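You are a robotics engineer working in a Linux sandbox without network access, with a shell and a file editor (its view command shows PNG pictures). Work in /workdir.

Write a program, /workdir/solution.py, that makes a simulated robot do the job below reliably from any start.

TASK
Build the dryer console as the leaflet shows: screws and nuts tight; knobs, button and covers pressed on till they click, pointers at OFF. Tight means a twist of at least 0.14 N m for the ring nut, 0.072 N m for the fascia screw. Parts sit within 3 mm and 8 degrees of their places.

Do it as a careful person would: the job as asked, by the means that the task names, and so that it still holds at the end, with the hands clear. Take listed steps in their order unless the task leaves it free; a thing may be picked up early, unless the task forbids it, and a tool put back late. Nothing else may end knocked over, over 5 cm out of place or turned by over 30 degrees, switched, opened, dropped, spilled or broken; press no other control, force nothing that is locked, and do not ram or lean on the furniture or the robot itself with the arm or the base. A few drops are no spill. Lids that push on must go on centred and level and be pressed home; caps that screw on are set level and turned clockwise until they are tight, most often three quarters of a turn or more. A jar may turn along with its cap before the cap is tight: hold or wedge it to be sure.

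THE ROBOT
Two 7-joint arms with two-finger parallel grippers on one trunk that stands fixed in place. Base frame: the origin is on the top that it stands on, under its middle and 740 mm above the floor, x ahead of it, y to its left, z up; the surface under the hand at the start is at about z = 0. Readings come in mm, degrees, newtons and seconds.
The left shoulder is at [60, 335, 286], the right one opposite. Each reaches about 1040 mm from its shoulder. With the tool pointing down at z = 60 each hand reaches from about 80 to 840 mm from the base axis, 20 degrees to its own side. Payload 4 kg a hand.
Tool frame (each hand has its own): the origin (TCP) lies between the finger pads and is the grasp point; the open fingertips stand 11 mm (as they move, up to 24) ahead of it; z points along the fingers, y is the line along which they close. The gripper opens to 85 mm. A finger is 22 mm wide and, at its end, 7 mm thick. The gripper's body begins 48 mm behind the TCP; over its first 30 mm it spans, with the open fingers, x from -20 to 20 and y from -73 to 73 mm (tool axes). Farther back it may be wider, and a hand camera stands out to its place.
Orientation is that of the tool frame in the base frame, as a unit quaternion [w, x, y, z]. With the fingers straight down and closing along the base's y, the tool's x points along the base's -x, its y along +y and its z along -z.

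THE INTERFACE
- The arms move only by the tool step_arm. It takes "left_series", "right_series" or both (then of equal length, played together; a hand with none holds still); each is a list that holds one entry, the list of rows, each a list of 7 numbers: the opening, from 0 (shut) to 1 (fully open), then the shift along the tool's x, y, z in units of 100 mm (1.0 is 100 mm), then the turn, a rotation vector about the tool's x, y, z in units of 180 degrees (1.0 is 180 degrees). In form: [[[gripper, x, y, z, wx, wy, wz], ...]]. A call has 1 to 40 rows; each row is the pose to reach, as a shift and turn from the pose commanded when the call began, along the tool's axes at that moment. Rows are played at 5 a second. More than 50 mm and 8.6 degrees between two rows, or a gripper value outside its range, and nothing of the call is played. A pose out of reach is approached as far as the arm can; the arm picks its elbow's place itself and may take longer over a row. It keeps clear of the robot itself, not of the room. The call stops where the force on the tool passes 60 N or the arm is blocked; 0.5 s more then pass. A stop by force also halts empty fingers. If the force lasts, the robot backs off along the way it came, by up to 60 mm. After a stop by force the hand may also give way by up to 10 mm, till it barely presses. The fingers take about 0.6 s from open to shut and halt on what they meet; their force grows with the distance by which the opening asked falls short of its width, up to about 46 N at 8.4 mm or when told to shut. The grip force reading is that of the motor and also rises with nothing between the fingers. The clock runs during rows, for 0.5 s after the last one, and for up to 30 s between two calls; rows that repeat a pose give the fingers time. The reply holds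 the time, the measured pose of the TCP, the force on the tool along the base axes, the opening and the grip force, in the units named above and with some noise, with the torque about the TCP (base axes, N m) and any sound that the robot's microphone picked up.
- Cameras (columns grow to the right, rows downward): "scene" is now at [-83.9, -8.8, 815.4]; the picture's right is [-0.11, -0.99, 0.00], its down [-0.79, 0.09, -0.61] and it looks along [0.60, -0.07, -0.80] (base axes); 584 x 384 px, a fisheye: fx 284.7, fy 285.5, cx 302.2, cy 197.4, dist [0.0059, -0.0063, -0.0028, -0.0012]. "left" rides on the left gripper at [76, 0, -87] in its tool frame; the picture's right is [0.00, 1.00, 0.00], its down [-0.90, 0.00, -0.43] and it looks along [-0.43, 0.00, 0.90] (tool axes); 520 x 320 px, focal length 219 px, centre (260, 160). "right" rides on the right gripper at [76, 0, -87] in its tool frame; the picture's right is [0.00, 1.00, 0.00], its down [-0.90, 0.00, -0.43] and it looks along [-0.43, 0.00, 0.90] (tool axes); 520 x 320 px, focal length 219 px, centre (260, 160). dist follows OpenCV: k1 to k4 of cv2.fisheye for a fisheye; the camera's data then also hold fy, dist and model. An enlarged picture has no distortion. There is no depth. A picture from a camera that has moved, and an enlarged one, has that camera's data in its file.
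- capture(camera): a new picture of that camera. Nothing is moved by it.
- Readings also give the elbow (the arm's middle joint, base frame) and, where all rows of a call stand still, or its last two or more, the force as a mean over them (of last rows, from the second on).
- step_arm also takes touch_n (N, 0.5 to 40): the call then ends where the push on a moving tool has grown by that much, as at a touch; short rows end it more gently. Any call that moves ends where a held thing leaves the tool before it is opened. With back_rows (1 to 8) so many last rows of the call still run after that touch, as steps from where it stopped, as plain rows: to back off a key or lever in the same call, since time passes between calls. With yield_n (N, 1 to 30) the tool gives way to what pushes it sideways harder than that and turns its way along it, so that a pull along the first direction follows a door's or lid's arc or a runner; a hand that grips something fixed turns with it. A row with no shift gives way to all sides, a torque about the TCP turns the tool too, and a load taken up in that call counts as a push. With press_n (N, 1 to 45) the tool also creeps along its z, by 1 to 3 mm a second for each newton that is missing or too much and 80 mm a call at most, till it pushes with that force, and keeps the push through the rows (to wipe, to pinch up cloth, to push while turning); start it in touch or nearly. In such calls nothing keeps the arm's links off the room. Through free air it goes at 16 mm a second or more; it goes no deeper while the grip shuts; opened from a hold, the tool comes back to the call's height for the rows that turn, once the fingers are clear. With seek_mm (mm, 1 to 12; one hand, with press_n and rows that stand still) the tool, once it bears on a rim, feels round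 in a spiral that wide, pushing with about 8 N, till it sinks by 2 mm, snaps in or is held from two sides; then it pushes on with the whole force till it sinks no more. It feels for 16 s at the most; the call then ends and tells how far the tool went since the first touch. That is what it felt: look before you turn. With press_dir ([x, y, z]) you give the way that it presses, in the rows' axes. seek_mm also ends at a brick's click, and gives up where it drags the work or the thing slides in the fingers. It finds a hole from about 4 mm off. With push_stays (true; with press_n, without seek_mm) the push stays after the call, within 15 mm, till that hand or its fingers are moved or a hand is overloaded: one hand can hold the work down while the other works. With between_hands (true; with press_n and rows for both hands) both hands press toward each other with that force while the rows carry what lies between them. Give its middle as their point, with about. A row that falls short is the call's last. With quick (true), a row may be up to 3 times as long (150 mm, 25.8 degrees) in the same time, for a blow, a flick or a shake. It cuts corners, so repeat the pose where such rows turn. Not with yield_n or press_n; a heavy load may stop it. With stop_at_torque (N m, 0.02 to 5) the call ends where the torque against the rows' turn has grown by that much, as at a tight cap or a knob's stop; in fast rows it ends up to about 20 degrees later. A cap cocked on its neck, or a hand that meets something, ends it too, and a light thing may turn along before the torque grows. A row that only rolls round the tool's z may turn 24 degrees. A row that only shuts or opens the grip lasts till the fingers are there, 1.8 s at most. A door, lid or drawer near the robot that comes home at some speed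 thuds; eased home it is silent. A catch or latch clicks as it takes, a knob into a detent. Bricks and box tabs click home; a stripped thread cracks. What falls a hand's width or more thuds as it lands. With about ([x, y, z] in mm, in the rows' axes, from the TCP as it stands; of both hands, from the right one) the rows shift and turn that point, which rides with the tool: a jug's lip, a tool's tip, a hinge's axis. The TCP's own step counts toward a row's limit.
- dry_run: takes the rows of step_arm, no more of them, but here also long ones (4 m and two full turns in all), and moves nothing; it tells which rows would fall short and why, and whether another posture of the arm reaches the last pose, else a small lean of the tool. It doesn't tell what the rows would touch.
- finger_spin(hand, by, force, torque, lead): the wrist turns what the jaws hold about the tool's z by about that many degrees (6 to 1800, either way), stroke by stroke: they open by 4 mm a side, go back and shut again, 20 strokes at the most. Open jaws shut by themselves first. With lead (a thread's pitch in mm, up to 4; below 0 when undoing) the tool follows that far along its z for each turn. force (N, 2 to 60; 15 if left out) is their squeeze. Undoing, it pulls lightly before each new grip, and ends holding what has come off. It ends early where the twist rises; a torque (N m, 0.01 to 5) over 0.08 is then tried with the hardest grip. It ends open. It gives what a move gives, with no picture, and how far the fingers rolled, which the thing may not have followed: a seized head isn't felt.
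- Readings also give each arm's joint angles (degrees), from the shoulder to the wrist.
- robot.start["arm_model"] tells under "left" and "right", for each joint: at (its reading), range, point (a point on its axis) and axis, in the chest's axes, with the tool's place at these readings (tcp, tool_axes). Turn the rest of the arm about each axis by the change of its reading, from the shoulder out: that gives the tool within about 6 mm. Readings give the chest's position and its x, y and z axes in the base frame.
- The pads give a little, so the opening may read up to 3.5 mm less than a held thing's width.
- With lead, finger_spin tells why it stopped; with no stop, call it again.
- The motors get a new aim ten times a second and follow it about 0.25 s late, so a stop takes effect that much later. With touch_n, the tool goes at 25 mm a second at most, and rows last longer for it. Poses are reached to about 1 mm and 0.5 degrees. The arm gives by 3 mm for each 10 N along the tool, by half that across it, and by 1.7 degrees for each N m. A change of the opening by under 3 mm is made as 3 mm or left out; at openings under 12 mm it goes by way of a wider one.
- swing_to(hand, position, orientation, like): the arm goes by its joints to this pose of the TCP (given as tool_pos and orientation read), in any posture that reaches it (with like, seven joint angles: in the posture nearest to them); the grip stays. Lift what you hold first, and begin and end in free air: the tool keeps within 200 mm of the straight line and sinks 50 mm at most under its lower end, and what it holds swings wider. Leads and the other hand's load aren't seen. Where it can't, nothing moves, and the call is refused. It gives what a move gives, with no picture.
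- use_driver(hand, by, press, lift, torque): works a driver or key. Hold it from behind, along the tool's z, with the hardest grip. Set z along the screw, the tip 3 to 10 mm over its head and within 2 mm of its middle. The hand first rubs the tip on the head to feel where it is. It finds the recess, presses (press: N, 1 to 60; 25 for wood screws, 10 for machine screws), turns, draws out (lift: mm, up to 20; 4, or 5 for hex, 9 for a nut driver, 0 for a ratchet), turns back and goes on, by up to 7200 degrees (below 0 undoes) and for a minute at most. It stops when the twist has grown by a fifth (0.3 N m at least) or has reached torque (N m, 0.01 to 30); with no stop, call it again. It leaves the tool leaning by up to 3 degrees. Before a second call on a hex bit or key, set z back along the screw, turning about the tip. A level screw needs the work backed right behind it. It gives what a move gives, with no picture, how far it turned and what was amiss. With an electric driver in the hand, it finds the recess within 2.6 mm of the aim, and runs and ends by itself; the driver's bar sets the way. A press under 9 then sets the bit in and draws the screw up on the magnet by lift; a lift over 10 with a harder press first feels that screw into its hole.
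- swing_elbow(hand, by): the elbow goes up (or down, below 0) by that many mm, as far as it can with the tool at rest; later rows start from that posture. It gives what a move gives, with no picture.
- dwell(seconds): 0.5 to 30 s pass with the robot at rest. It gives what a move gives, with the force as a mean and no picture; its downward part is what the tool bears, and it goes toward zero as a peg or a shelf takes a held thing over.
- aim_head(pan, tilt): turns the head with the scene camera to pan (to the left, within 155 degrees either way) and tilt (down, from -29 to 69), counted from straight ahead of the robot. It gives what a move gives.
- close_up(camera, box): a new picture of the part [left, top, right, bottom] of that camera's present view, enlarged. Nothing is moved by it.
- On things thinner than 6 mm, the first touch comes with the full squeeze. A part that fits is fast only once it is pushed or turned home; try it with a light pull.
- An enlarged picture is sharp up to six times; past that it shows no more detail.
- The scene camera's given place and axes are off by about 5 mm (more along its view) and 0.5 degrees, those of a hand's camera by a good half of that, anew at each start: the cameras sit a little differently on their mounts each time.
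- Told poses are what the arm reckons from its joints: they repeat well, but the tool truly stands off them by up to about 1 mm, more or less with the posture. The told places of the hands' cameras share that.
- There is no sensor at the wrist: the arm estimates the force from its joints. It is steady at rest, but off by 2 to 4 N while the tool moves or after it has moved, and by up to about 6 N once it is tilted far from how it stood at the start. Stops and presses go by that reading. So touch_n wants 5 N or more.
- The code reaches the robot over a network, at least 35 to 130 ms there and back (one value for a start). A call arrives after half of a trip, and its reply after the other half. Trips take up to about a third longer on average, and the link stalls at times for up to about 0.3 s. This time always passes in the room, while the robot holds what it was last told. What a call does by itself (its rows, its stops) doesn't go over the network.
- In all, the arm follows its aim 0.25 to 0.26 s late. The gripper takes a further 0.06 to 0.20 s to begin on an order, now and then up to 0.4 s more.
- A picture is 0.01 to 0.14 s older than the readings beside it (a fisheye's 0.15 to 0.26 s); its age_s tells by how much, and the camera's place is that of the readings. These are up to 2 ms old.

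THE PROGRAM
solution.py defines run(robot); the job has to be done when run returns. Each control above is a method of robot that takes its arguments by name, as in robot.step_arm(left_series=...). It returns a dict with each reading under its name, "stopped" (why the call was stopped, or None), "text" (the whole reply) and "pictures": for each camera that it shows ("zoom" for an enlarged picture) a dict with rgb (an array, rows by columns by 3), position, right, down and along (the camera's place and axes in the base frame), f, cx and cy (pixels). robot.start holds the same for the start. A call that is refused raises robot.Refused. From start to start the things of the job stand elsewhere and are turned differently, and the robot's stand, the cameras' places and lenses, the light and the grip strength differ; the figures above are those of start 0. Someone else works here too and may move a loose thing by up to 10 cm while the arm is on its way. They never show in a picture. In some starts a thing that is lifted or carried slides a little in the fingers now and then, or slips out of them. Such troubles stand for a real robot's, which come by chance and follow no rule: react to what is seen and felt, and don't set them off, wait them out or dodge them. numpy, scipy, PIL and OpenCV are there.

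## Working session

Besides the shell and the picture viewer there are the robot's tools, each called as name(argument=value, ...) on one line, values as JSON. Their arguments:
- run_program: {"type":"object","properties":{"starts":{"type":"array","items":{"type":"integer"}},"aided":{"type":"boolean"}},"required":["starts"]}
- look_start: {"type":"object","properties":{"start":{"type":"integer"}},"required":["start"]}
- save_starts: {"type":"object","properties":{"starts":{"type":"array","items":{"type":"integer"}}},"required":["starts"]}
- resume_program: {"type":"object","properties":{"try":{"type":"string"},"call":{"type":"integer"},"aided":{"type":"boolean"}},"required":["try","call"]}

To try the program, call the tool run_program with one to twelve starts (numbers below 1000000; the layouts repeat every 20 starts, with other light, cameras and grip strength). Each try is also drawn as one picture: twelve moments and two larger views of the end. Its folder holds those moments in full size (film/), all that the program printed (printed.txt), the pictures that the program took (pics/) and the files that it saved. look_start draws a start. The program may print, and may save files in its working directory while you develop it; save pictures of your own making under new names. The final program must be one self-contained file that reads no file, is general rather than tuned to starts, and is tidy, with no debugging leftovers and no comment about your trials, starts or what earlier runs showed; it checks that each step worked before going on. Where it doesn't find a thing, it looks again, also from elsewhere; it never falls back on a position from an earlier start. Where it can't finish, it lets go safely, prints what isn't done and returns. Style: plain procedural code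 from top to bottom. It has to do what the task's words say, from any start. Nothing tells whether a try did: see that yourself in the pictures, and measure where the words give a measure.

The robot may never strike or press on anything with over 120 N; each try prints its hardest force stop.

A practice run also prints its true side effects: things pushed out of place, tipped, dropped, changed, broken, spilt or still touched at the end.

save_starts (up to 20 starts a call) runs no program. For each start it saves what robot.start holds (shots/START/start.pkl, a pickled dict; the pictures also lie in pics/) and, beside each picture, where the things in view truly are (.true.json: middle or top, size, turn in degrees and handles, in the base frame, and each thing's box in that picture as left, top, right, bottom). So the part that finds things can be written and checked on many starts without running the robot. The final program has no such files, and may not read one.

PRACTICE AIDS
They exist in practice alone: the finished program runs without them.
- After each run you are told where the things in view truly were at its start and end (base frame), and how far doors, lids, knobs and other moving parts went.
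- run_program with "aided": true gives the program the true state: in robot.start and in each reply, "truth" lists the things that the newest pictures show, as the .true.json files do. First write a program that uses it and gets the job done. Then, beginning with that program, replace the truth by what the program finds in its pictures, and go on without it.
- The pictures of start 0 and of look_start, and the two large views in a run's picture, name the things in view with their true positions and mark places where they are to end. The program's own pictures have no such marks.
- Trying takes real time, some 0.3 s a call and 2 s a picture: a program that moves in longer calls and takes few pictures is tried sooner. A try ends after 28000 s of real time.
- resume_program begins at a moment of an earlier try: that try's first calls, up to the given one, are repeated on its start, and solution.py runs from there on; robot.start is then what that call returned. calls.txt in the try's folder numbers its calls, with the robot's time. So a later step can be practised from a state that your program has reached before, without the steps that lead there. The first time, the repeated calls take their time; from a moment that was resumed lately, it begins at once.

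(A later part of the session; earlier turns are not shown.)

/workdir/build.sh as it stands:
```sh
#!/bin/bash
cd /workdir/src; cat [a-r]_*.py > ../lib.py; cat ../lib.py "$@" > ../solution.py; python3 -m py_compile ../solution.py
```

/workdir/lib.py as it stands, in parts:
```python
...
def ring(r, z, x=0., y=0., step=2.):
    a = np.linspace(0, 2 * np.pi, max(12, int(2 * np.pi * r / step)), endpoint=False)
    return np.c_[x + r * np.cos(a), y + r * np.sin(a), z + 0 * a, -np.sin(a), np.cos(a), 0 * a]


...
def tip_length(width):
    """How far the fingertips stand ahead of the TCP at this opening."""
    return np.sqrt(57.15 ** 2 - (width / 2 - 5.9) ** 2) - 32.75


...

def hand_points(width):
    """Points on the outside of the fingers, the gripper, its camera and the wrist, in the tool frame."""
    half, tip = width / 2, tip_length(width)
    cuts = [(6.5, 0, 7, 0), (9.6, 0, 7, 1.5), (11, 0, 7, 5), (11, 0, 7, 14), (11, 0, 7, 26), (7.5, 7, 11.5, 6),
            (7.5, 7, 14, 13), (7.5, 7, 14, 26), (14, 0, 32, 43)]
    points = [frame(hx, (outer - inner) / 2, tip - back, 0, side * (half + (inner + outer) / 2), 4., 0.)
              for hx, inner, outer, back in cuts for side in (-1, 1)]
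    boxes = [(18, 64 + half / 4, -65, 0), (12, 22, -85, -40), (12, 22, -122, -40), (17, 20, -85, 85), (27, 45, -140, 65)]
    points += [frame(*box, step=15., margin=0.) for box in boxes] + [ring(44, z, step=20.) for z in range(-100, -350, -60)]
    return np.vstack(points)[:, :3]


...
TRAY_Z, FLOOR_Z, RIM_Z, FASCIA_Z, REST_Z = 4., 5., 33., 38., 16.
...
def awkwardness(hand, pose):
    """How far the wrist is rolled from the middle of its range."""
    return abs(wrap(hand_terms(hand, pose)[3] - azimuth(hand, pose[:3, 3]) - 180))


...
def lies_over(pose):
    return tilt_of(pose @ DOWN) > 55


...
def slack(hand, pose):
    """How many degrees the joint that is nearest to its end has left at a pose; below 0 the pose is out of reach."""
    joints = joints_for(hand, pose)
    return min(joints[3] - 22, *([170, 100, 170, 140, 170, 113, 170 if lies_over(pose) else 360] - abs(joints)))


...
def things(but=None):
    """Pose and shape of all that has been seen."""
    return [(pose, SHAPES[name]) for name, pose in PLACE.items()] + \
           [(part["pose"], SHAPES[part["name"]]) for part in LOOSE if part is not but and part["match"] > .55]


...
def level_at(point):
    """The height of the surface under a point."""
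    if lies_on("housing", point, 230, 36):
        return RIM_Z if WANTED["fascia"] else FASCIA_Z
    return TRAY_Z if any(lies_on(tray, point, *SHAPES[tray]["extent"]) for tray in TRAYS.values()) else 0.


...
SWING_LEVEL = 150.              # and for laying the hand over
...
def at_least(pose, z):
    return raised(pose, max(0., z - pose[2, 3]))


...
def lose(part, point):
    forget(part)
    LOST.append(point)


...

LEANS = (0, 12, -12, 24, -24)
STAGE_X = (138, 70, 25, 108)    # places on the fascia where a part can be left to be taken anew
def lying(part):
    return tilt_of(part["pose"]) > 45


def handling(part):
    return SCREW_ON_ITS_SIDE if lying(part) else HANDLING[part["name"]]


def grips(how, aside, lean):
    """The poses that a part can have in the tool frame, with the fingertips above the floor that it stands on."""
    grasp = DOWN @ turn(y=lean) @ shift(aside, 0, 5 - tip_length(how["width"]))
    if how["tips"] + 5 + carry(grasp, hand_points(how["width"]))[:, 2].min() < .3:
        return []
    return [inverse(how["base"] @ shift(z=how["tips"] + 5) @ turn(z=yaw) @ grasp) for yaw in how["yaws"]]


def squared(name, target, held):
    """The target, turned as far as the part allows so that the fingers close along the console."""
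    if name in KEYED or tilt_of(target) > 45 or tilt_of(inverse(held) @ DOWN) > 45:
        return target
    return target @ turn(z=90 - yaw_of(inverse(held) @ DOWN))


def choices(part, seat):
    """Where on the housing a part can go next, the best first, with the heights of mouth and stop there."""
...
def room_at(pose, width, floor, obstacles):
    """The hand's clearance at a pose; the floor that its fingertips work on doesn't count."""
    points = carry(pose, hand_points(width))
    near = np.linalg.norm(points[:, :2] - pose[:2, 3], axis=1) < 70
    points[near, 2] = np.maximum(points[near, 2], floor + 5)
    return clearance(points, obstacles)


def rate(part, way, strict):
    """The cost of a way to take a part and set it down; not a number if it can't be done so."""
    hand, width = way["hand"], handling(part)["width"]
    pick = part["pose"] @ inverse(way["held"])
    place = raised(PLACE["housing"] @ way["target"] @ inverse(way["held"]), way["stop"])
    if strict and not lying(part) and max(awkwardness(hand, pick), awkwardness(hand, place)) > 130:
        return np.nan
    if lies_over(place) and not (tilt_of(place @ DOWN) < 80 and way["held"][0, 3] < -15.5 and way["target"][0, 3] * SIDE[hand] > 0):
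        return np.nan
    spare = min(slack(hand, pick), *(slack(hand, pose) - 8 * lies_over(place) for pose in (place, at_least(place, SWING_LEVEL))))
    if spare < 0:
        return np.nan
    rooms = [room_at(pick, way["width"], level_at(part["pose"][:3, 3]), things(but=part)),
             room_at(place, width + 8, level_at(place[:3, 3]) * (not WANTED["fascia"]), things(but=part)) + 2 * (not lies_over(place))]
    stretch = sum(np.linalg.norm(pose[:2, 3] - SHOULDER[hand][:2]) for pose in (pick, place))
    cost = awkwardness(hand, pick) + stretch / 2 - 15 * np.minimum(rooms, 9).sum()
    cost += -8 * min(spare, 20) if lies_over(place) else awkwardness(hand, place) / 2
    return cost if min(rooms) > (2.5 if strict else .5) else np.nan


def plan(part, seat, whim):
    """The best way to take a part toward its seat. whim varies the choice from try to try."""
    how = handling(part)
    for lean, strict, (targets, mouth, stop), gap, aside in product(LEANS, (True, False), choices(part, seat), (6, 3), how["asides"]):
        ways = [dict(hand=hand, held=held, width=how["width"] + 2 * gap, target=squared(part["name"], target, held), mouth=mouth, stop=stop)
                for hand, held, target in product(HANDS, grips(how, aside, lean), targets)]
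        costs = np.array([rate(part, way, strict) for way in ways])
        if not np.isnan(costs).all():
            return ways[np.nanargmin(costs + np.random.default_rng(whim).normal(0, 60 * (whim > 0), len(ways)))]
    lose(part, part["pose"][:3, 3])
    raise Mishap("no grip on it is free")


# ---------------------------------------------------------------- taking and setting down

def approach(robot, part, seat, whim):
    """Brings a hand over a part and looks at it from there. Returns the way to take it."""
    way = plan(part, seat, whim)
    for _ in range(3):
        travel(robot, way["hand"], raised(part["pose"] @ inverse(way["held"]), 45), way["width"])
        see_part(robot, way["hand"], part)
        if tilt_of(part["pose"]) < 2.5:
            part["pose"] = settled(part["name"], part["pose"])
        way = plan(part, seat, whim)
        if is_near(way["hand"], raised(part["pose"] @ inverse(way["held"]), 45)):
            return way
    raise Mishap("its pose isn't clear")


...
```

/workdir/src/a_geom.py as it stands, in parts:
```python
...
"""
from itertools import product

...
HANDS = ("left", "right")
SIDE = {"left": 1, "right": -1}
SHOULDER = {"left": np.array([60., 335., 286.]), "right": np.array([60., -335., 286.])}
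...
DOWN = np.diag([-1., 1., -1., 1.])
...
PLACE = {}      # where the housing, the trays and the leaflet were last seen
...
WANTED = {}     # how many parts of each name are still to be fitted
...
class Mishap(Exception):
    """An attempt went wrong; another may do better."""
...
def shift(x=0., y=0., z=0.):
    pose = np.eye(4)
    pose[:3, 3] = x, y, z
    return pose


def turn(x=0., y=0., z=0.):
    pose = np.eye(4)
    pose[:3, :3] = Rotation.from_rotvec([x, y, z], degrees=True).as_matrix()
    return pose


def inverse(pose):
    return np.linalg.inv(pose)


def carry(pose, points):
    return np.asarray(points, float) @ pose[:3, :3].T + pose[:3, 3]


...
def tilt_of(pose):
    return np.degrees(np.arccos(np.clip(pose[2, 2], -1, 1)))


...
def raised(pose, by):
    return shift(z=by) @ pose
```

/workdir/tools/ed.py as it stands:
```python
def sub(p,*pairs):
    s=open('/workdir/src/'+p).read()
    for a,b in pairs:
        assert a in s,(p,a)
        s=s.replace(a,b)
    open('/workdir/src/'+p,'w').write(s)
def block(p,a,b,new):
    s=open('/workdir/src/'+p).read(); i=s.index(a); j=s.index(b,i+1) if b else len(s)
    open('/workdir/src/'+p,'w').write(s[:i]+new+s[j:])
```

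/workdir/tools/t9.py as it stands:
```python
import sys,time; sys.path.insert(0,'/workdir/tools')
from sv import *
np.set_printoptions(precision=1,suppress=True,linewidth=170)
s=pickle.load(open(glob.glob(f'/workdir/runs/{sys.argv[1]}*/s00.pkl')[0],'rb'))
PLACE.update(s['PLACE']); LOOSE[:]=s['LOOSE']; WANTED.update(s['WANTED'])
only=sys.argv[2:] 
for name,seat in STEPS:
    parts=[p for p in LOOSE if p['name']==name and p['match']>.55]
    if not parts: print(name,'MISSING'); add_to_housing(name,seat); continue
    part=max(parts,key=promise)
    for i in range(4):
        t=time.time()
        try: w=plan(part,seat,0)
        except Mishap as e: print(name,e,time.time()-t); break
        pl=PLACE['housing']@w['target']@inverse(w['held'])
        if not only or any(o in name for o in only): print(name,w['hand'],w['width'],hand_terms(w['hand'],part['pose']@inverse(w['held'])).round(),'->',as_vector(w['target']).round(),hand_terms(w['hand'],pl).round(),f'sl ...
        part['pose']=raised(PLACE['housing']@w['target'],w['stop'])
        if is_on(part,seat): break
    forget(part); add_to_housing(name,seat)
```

View /workdir/view/a.png

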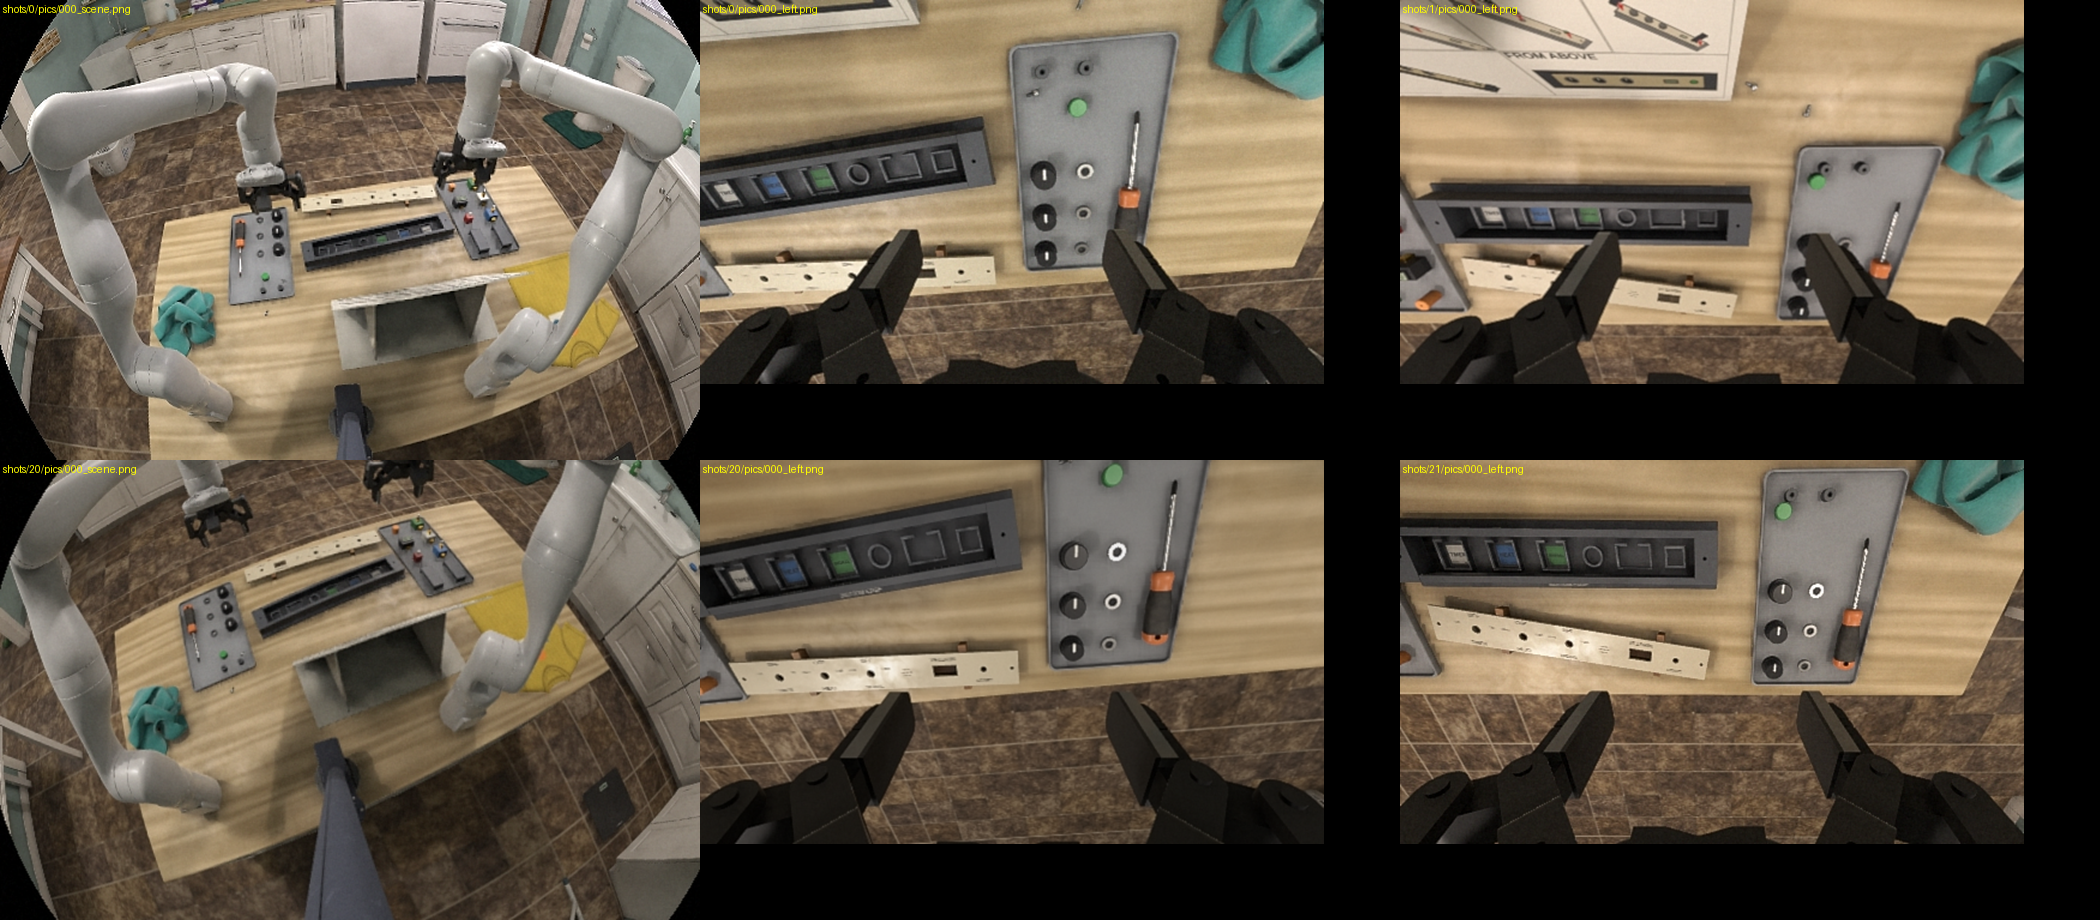

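```bash
cd /workdir && cat > /tmp/e3.py <<'EOF'
import sys; sys.path.insert(0,'/workdir/tools')
from ed import *
sub('h_handle.py',('LEANS = (0, 12, -12, 24, -24)','LEANS = (0, 12, -12, 24, -24, 36, -36)'))
block('h_handle.py','def grips','def squared','''def lowest(pose, width):
    return carry(pose, hand_points(width))[:, 2].min()


def grips(how, aside, lean):
    """The poses that a part can have in the tool frame, with the fingertips above the floor that it stands on."""
    grasp = shift(z=how["tips"] + 5) @ DOWN @ turn(y=lean) @ shift(aside, 0, 5 - tip_length(how["width"]))
    return [inverse(how["base"] @ turn(z=yaw) @ grasp) for yaw in how["yaws"] if lowest(grasp, how["width"]) > .3]


''')
block('h_handle.py','def rate','# ----','''def rate(part, way, strict):
    """The cost of a way to take a part and set it down; not a number if it can't be done so."""
    hand, width = way["hand"], handling(part)["width"]
    pick, on_housing = part["pose"] @ inverse(way["held"]), raised(way["target"] @ inverse(way["held"]), way["stop"])
    place = PLACE["housing"] @ on_housing
    if strict and not lying(part) and max(awkwardness(hand, pick), awkwardness(hand, place)) > 130:
        return np.nan
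    if lowest(on_housing, width) < FASCIA_Z * (not WANTED["fascia"]):
        return np.nan
    if lies_over(place) and (tilt_of(place @ DOWN) > 80 or on_housing[0, 3] * SIDE[hand] < 0):
        return np.nan
    spare = min(slack(hand, pick), *(slack(hand, pose) - 8 * lies_over(place) for pose in (place, at_least(place, SWING_LEVEL))))
    room = room_at(place, width + 8, level_at(place[:3, 3]) * (not WANTED["fascia"]), things(but=part)) + 2 * (not lies_over(place))
    if spare < 0 or room < (2.5 if strict else .5):
        return np.nan
    stretch = sum(np.linalg.norm(pose[:2, 3] - SHOULDER[hand][:2]) for pose in (pick, place))
    return awkwardness(hand, pick) + (-8 * min(spare, 20) if lies_over(place) else awkwardness(hand, place) / 2) \\
        + stretch / 2 - 15 * (min(way["room"], 9) + min(room, 9))


def plan(part, seat, whim):
    """The best way to take a part toward its seat. whim varies the choice from try to try."""
    how, floor = handling(part), level_at(part["pose"][:3, 3])
    for lean in LEANS:
        groups = [[dict(held=held, width=width, room=room_at(part["pose"] @ inverse(held), width, floor, things(but=part)))
                   for held in grips(how, aside, lean)] for width, aside in product((how["width"] + 12, how["width"] + 6), how["asides"])]
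        for strict, (targets, mouth, stop), group in product((True, False), choices(part, seat), groups):
            ways = [dict(grip, hand=hand, target=squared(part["name"], target, grip["held"]), mouth=mouth, stop=stop)
                    for hand, grip, target in product(HANDS, group, targets) if grip["room"] > (2.5 if strict else .5)]
            costs = np.array([rate(part, way, strict) for way in ways])
            if not np.isnan(costs).all():
                return ways[np.nanargmin(costs + np.random.default_rng(whim).normal(0, 60 * (whim > 0), len(ways)))]
    lose(part, part["pose"][:3, 3])
    raise Mishap("no grip on it is free")


''')
sub('b_shapes.py',('def hand_points','@cache\ndef hand_points'))
sub('a_geom.py',('from itertools','from functools import cache\nfrom itertools'))
EOF
python3 /tmp/e3.py && ./build.sh z_dev.py && for s in 0 3 4 6; do echo start $s; python3 tools/t9.py 025_start$s screw; done;  python3 tools/t9.py 025_start1; python3 -c "
from lib import *
print(ring(6,0,step=4.)[::2,:2].round(1))"
```

```text
start 0
fascia screw left 14.7 [397. 145.  25. 108.  -0.  -0.] -> [150.   0.  40.   0. -76.   0.] [484.  11.  63. 279.  -0.  -0.] slack 53 0.0s [ 4.3 -0.  23.7]
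fascia screw left 20.7 [486.  -3.  63.  99.  -0.  -0.] -> [150.   0.  40.   0. -76.   0.] [486.  -3.  63.  99.  -0.  -0.] slack 54 0.1s [-19.3   0.   23.7]
fascia screw left 20.7 [486.  -3.  63.  99.  -0.  -0.] -> [150.   0.  40.   0. -76.   0.] [486.  -3.  63.  99.  -0.  -0.] slack 54 0.1s [-19.3   0.   23.7]
fascia screw left 20.7 [486.  -3.  63.  99.  -0.  -0.] -> [150.   0.  40.   0. -76.   0.] [486.  -3.  63.  99.  -0.  -0.] slack 54 0.1s [-19.3   0.   23.7]
fascia screw left 20.7 [306. 195.  25. 156.  -0.  -0.] -> [150.   0.  40.   0. -76.   0.] [484.  11.  63. 279.  -0.  -0.] slack 53 0.0s [ 4.3 -0.  23.7]
fascia screw left 20.7 [486.  -3.  63.  99.  -0.  -0.] -> [150.   0.  40.   0. -76.   0.] [486.  -3.  63.  99.  -0.  -0.] slack 54 0.0s [-19.3   0.   23.7]
fascia screw left 20.7 [486.  -3.  63.  99.  -0.  -0.] -> [150.   0.  40.   0. -76.   0.] [486.  -3.  63.  99.  -0.  -0.] slack 54 0.0s [-19.3   0.   23.7]
fascia screw left 20.7 [486.  -3.  63.  99.  -0.  -0.] -> [150.   0.  40.   0. -76.   0.] [486.  -3.  63.  99.  -0.  -0.] slack 54 0.0s [-19.3   0.   23.7]
start 3
heat switch MISSING
fascia screw right 20.7 [424.  74.  25. 108.  -0.  -0.] -> [150.   0.  40.   0. -76.   0.] [ 461. -155.   63.  268.   -0.    0.] slack 33 0.0s [ 4.3 -0.  23.7]
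fascia screw right 20.7 [ 461. -155.   63.  268.   -0.    0.] -> [150.   0.  40.   0. -76.   0.] [ 461. -155.   63.  268.   -0.    0.] slack 33 0.1s [ 4.3 -0.  23.7]
fascia screw right 20.7 [ 461. -155.   63.  268.   -0.    0.] -> [150.   0.  40.   0. -76.   0.] [ 461. -155.   63.  268.   -0.    0.] slack 33 0.1s [ 4.3 -0.  23.7]
fascia screw right 20.7 [ 461. -155.   63.  268.   -0.    0.] -> [150.   0.  40.   0. -76.   0.] [ 461. -155.   63.  268.   -0.    0.] slack 33 0.1s [ 4.3 -0.  23.7]
fascia screw right 20.7 [253. -45.  27. 294. -22. -10.] -> [150.   0.  40.   0. -76.   0.] [ 460. -164.   65.   88.   24.   -1.] slack 25 0.1s [-2.1  0.  28.1]
fascia screw right 20.7 [ 461. -155.   63.  268.   -0.    0.] -> [150.   0.  40.   0. -76.   0.] [ 461. -155.   63.  268.   -0.    0.] slack 33 0.0s [ 4.3 -0.  23.7]
fascia screw right 20.7 [ 461. -155.   63.  268.   -0.    0.] -> [150.   0.  40.   0. -76.   0.] [ 461. -155.   63.  268.   -0.    0.] slack 33 0.0s [ 4.3 -0.  23.7]
fascia screw right 20.7 [ 461. -155.   63.  268.   -0.    0.] -> [150.   0.  40.   0. -76.   0.] [ 461. -155.   63.  268.   -0.    0.] slack 33 0.0s [ 4.3 -0.  23.7]
start 4
fascia screw right 20.7 [469. 106.  29. 300.  -0.  -0.] -> [150.   0.  40.   0. -76.   0.] [ 491. -129.   63.   80.   -0.   -0.] slack 41 0.1s [-19.3   0.   23.7]
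fascia screw right 20.7 [ 494. -114.   63.  260.   -0.   -0.] -> [150.   0.  40.   0. -76.   0.] [ 494. -114.   63.  260.   -0.   -0.] slack 43 0.1s [ 4.3 -0.  23.7]
fascia screw right 20.7 [ 494. -114.   63.  260.   -0.   -0.] -> [150.   0.  40.   0. -76.   0.] [ 494. -114.   63.  260.   -0.   -0.] slack 43 0.1s [ 4.3 -0.  23.7]
fascia screw right 20.7 [ 494. -114.   63.  260.   -0.   -0.] -> [150.   0.  40.   0. -76.   0.] [ 494. -114.   63.  260.   -0.   -0.] slack 43 0.1s [ 4.3 -0.  23.7]
fascia screw right 20.7 [287. -15.  26. 354.   4.  36.] -> [150.   0.  40.   0. -76.   0.] [ 493. -117.   64.   80.  -35.    6.] slack 30 0.1s [-19.6   0.   15.9]
fascia screw right 20.7 [ 494. -114.   63.  260.   -0.   -0.] -> [150.   0.  40.   0. -76.   0.] [ 494. -114.   63.  260.   -0.   -0.] slack 43 0.0s [ 4.3 -0.  23.7]
fascia screw right 20.7 [ 494. -114.   63.  260.   -0.   -0.] -> [150.   0.  40.   0. -76.   0.] [ 494. -114.   63.  260.   -0.   -0.] slack 43 0.1s [ 4.3 -0.  23.7]
fascia screw right 20.7 [ 494. -114.   63.  260.   -0.   -0.] -> [150.   0.  40.   0. -76.   0.] [ 494. -114.   63.  260.   -0.   -0.] slack 43 0.0s [ 4.3 -0.  23.7]
start 6
fascia screw right 20.7 [413. -30.  25. 276.  -0.  -0.] -> [150.   0.  40.   0. -76.   0.] [ 497. -124.   63.   92.    0.    0.] slack 43 0.1s [-19.3   0.   23.7]
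fascia screw right 20.7 [ 497. -109.   63.  272.    0.    0.] -> [150.   0.  40.   0. -76.   0.] [ 497. -109.   63.  272.    0.    0.] slack 44 0.1s [ 4.3 -0.  23.7]
fascia screw right 20.7 [ 497. -109.   63.  272.    0.    0.] -> [150.   0.  40.   0. -76.   0.] [ 497. -109.   63.  272.    0.    0.] slack 44 0.1s [ 4.3 -0.  23.7]
fascia screw right 20.7 [ 497. -109.   63.  272.    0.    0.] -> [150.   0.  40.   0. -76.   0.] [ 497. -109.   63.  272.    0.    0.] slack 44 0.1s [ 4.3 -0.  23.7]
fascia screw right 20.7 [262. -32.  26. 228.  -9.   8.] -> [150.   0.  40.   0. -76.   0.] [ 497. -119.   64.  272.  -12.   -0.] slack 50 0.0s [19.5 -0.  21.1]
fascia screw right 20.7 [ 497. -109.   63.  272.    0.    0.] -> [150.   0.  40.   0. -76.   0.] [ 497. -109.   63.  272.    0.    0.] slack 44 0.0s [ 4.3 -0.  23.7]
fascia screw right 20.7 [ 497. -109.   63.  272.    0.    0.] -> [150.   0.  40.   0. -76.   0.] [ 497. -109.   63.  272.    0.    0.] slack 44 0.0s [ 4.3 -0.  23.7]
fascia screw right 20.7 [ 497. -109.   63.  272.    0.    0.] -> [150.   0.  40.   0. -76.   0.] [ 497. -109.   63.  272.    0.    0.] slack 44 0.0s [ 4.3 -0.  23.7]
timer switch right 45.9 [ 597. -564.   42.  180.    0.    0.] -> [-155.    0.    5.    0.    0.    0.] [ 500. -317.   43.  179.    0.    0.] slack 33 0.0s [-0.  -0.  38.3]
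heat switch right 45.9 [ 525. -564.   42.  180.    0.    0.] -> [-82.   0.   5.   0.   0.   0.] [ 501. -244.   43.  179.    0.    0.] slack 35 0.0s [-0.  -0.  38.3]
signal switch right 45.9 [ 668. -565.   42.  180.    0.    0.] -> [-9.  0.  5.  0.  0.  0.] [ 502. -171.   43.  179.    0.    0.] slack 39 0.0s [-0.  -0.  38.3]
buzzer right 33.8 [ 669. -479.   41.  165.    0.    0.] -> [48.  0.  5.  0.  0. 15.] [ 502. -114.   42.  179.    0.    0.] slack 44 0.3s [-0.  -0.  37.2]
time display right 55.9 [ 597. -480.   41.  180.    0.    0.] -> [108.   0.   5.   0.   0.   0.] [503. -54.  42. 179.   0.   0.] slack 51 0.0s [-0.  -0.  37.1]
start switch right 33.8 [ 524. -479.   44.  178.    0.    0.] -> [168.   0.   5.   0.   0.   0.] [504.   6.  45. 179.   0.   0.] slack 50 0.1s [-0.  -0.  40.2]
fascia right 70.0 [ 640. -167.   38.  260.   -1.   -0.] -> [ 0.  0. 33.  0.  0.  0.] [ 502. -162.   53.  269.    0.    0.] slack 40 0.0s [ 0.  -0.  20.2]
fascia screw right 20.7 [327.  72.  25. 246.  -0.   0.] -> [150.   0.  40.   0. -76.   0.] [503. -31.  63.  89.  -0.  -0.] slack 54 0.0s [-19.3   0.   23.7]
fascia screw right 20.7 [503. -16.  63. 269.  -0.  -0.] -> [150.   0.  40.   0. -76.   0.] [503. -16.  63. 269.  -0.  -0.] slack 53 0.1s [ 4.3 -0.  23.7]
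fascia screw right 20.7 [503. -16.  63. 269.  -0.  -0.] -> [150.   0.  40.   0. -76.   0.] [503. -16.  63. 269.  -0.  -0.] slack 53 0.1s [ 4.3 -0.  23.7]
fascia screw right 20.7 [503. -16.  63. 269.  -0.  -0.] -> [150.   0.  40.   0. -76.   0.] [503. -16.  63. 269.  -0.  -0.] slack 53 0.1s [ 4.3 -0.  23.7]
fascia screw left 20.7 [363. 130.  25. 162.   0.   0.] -> [150.   0.  40.   0. -76.   0.] [503. -31.  63.  89.  -0.  -0.] slack 50 0.0s [-19.3   0.   23.7]
fascia screw right 20.7 [503. -16.  63. 269.  -0.  -0.] -> [150.   0.  40.   0. -76.   0.] [503. -16.  63. 269.  -0.  -0.] slack 53 0.0s [ 4.3 -0.  23.7]
fascia screw right 20.7 [503. -16.  63. 269.  -0.  -0.] -> [150.   0.  40.   0. -76.   0.] [503. -16.  63. 269.  -0.  -0.] slack 53 0.0s [ 4.3 -0.  23.7]
fascia screw right 20.7 [503. -16.  63. 269.  -0.  -0.] -> [150.   0.  40.   0. -76.   0.] [503. -16.  63. 269.  -0.  -0.] slack 53 0.0s [ 4.3 -0.  23.7]
ring nut left 33.2 [688. 223.  29. 180.   0.   0.] -> [138.   0.  38.   0.   0.   0.] [506. -24.  63. 179.   0.   0.] slack 51 0.8s [-3.  -0.  25.2]
ring nut right 33.2 [503. -24.  63. 224.   0.   0.] -> [-155.    0.   38.    0.    0.  -45.] [ 500. -317.   63.  179.    0.    0.] slack 34 0.3s [-0.  -0.  25.2]
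ring nut left 33.2 [623. 222.  29. 180.   0.   0.] -> [138.   0.  38.   0.   0.   0.] [506. -24.  63. 179.   0.   0.] slack 51 0.8s [-3.  -0.  25.2]
ring nut right 33.2 [503. -24.  63. 224.   0.   0.] -> [-82.   0.  38.   0.   0. -45.] [ 501. -244.   63.  179.    0.    0.] slack 36 0.3s [-0.  -0.  25.2]
ring nut left 33.2 [554. 221.  29. 150.   0.   0.] -> [-9.  0. 38.  0.  0. 30.] [ 502. -171.   63.  179.    0.    0.] slack 24 0.2s [-0.  -0.  25.2]
start button left 33.6 [444. 160.  32. 315.   0.   0.] -> [ 168.    0.   40.   -0.   -0. -135.] [507.   6.  69. 179.   0.   0.] slack 53 0.2s [-3.  -0.  28.2]
control knob left 43.9 [620. 166.  40. 104.   0.   0.] -> [138.   0.  38.   0.   0.   0.] [503. -24.  74. 104.   0.   0.] slack 52 0.6s [-0.   0.  35.5]
control knob right 43.9 [503. -24.  74. 254.   0.   0.] -> [-155.    0.   40.    0.    0.    0.] [ 500. -317.   76.  254.    0.    0.] slack 34 0.3s [ 0.  -0.  35.5]
control knob right 43.9 [554. 165.  40. 255.   0.   0.] -> [-82.   0.  40.   0.   0.   0.] [ 501. -244.   76.  254.    0.    0.] slack 36 0.3s [ 0.  -0.  35.5]
control knob left 43.9 [686. 166.  40. 135.   0.   0.] -> [-9.  0. 40.  0.  0.  0.] [ 502. -171.   76.  134.    0.    0.] slack 24 0.2s [-0.  -0.  35.5]
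end cover right 48.0 [ 435. -561.   39.  180.   -1.    3.] -> [-212.    0.   26.    0.    0.    0.] [ 500. -374.   62.  179.    0.    0.] slack 34 0.0s [-0.  -0.  36.1]
end cover right 48.0 [ 377. -441.   38.  247.    6.   -0.] -> [212.   0.  26.   0.   0.   0.] [518.  50.  62. 179.   0.   0.] slack 47 0.0s [-14.   -0.   36.1]
[[ 6.   0. ]
 [ 3.   5.2]
 [-3.   5.2]
 [-6.   0. ]
 [-3.  -5.2]
 [ 3.  -5.2]]
```

```bash
cd /workdir && cat > /tmp/e4.py <<'EOF'
import sys; sys.path.insert(0,'/workdir/tools')
from ed import *
sub('h_handle.py',('''def lowest(pose, width):
    return carry(pose, hand_points(width))[:, 2].min()
''','''def lowest(pose, width):
    """The height of the fingertips' lowest point."""
    points = hand_points(width)
    return carry(pose, points[points[:, 2] > 0])[:, 2].min()
'''))
EOF
python3 /tmp/e4.py && ./build.sh z_dev.py && for s in 0 3 4 6; do echo start $s; python3 tools/t9.py 025_start$s screw; done
```

```text
start 0
fascia screw left 14.7 [397. 145.  25. 108.  -0.  -0.] -> [150.   0.  40.   0. -76.   0.] [484.  11.  63. 279.  -0.  -0.] slack 53 0.0s [ 4.3 -0.  23.7]
fascia screw right 20.7 [486.  -3.  63.  99.  -0.  -0.] -> [-212.    0.   28.    0.    0.  170.] [ 540. -360.   52.  269.   76.   -1.] slack 18 0.0s [-19.3   0.   23.7]
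fascia screw left 20.7 [292. 201.  25. -24.  -0.  -0.] -> [212.   0.  28.   0.   0. -20.] [477.  95.  52.  79. -75.  14.] slack 30 0.0s [-19.3   0.   23.7]
start 3
heat switch MISSING
fascia screw right 14.7 [420.  89.  25. 288.  -0.  -0.] -> [-212.    0.   28.    0.    0.  140.] [ 434. -526.   52.  228.   56.  -51.] slack 31 0.0s [-19.3   0.   23.7]
fascia screw right 20.7 [253. -45.  27. 294. -22. -10.] -> [150.   0.  40.   0. -76.   0.] [ 460. -164.   65.   88.   24.   -1.] slack 25 0.1s [-2.1  0.  28.1]
fascia screw left 20.7 [ 460. -170.   63.   88.   -0.    0.] -> [212.   0.  28.   0.   0. -20.] [470. -71.  52.  68. -70.  29.] slack 27 0.0s [-19.3   0.   23.7]
start 4
fascia screw right 20.7 [469. 106.  29. 300.  -0.  -0.] -> [-212.    0.   28.    0.    0.  150.] [ 421. -481.   52.  230.   58.  -49.] slack 32 0.0s [-19.3   0.   23.7]
fascia screw right 20.7 [287. -15.  26. 354.   4.  36.] -> [150.   0.  40.   0. -76.   0.] [ 493. -117.   64.   80.  -35.    6.] slack 30 0.1s [-19.6   0.   15.9]
fascia screw left 20.7 [ 491. -129.   63.   80.   -0.   -0.] -> [212.   0.  28.   0.   0.  10.] [505. -31.  52.  90. -76.  -0.] slack 31 0.0s [-19.3   0.   23.7]
start 6
fascia screw right 20.7 [413. -30.  25. 276.  -0.  -0.] -> [-212.    0.   28.    0.    0.  140.] [ 500. -481.   52.  232.   60.  -46.] slack 31 0.0s [-19.3   0.   23.7]
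fascia screw right 20.7 [262. -32.  26. 228.  -9.   8.] -> [150.   0.  40.   0. -76.   0.] [ 497. -119.   64.  272.  -12.   -0.] slack 50 0.0s [19.5 -0.  21.1]
fascia screw left 20.7 [ 497. -124.   63.   92.    0.    0.] -> [212.   0.  28.   0.   0. -40.] [505. -28.  52.  52. -60.  46.] slack 15 0.0s [-19.3   0.   23.7]
```

```bash
cd /workdir && cat > /tmp/e5.py <<'EOF'
import sys; sys.path.insert(0,'/workdir/tools')
from ed import *
sub('h_handle.py',('raised(part["pose"] @ inverse(way["held"]), 45)','part["pose"] @ inverse(way["held"]) @ shift(z=-45)'))
EOF
python3 /tmp/e5.py && ./build.sh z_dev.py && (python3 -m pyflakes solution.py 2>/dev/null || echo nopyflakes); python3 - <<'EOF'
import ast,builtins,symtable
src=open('/workdir/lib.py').read()
t=symtable.symtable(src,'x','exec'); g={s.get_name() for s in t.get_symbols() if s.is_assigned() or s.is_imported() or s.is_namespace()}
used=set()
def walk(t):
    for s in t.get_symbols():
        if s.is_referenced() and (s.is_global() or t.get_type()=='module'): used.add(s.get_name())
    for c in t.get_children(): walk(c)
walk(t)
print('undefined',used-g-set(dir(builtins))); print('unused',g-used)
EOF
cat > tools/chk.py <<'EOF'
import ast,builtins,symtable
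src=open('/workdir/lib.py').read()
t=symtable.symtable(src,'x','exec'); g={s.get_name() for s in t.get_symbols() if s.is_assigned() or s.is_imported() or s.is_namespace()}
used=set()
def walk(t):
    for s in t.get_symbols():
        if s.is_referenced() and (s.is_global() or t.get_type()=='module'): used.add(s.get_name())
    for c in t.get_children(): walk(c)
walk(t)
print('undefined',used-g-set(dir(builtins))); print('unused',g-used)
EOF
```

```text
nopyflakes
undefined set()
unused {'run', 'FLOOR_Z'}
```

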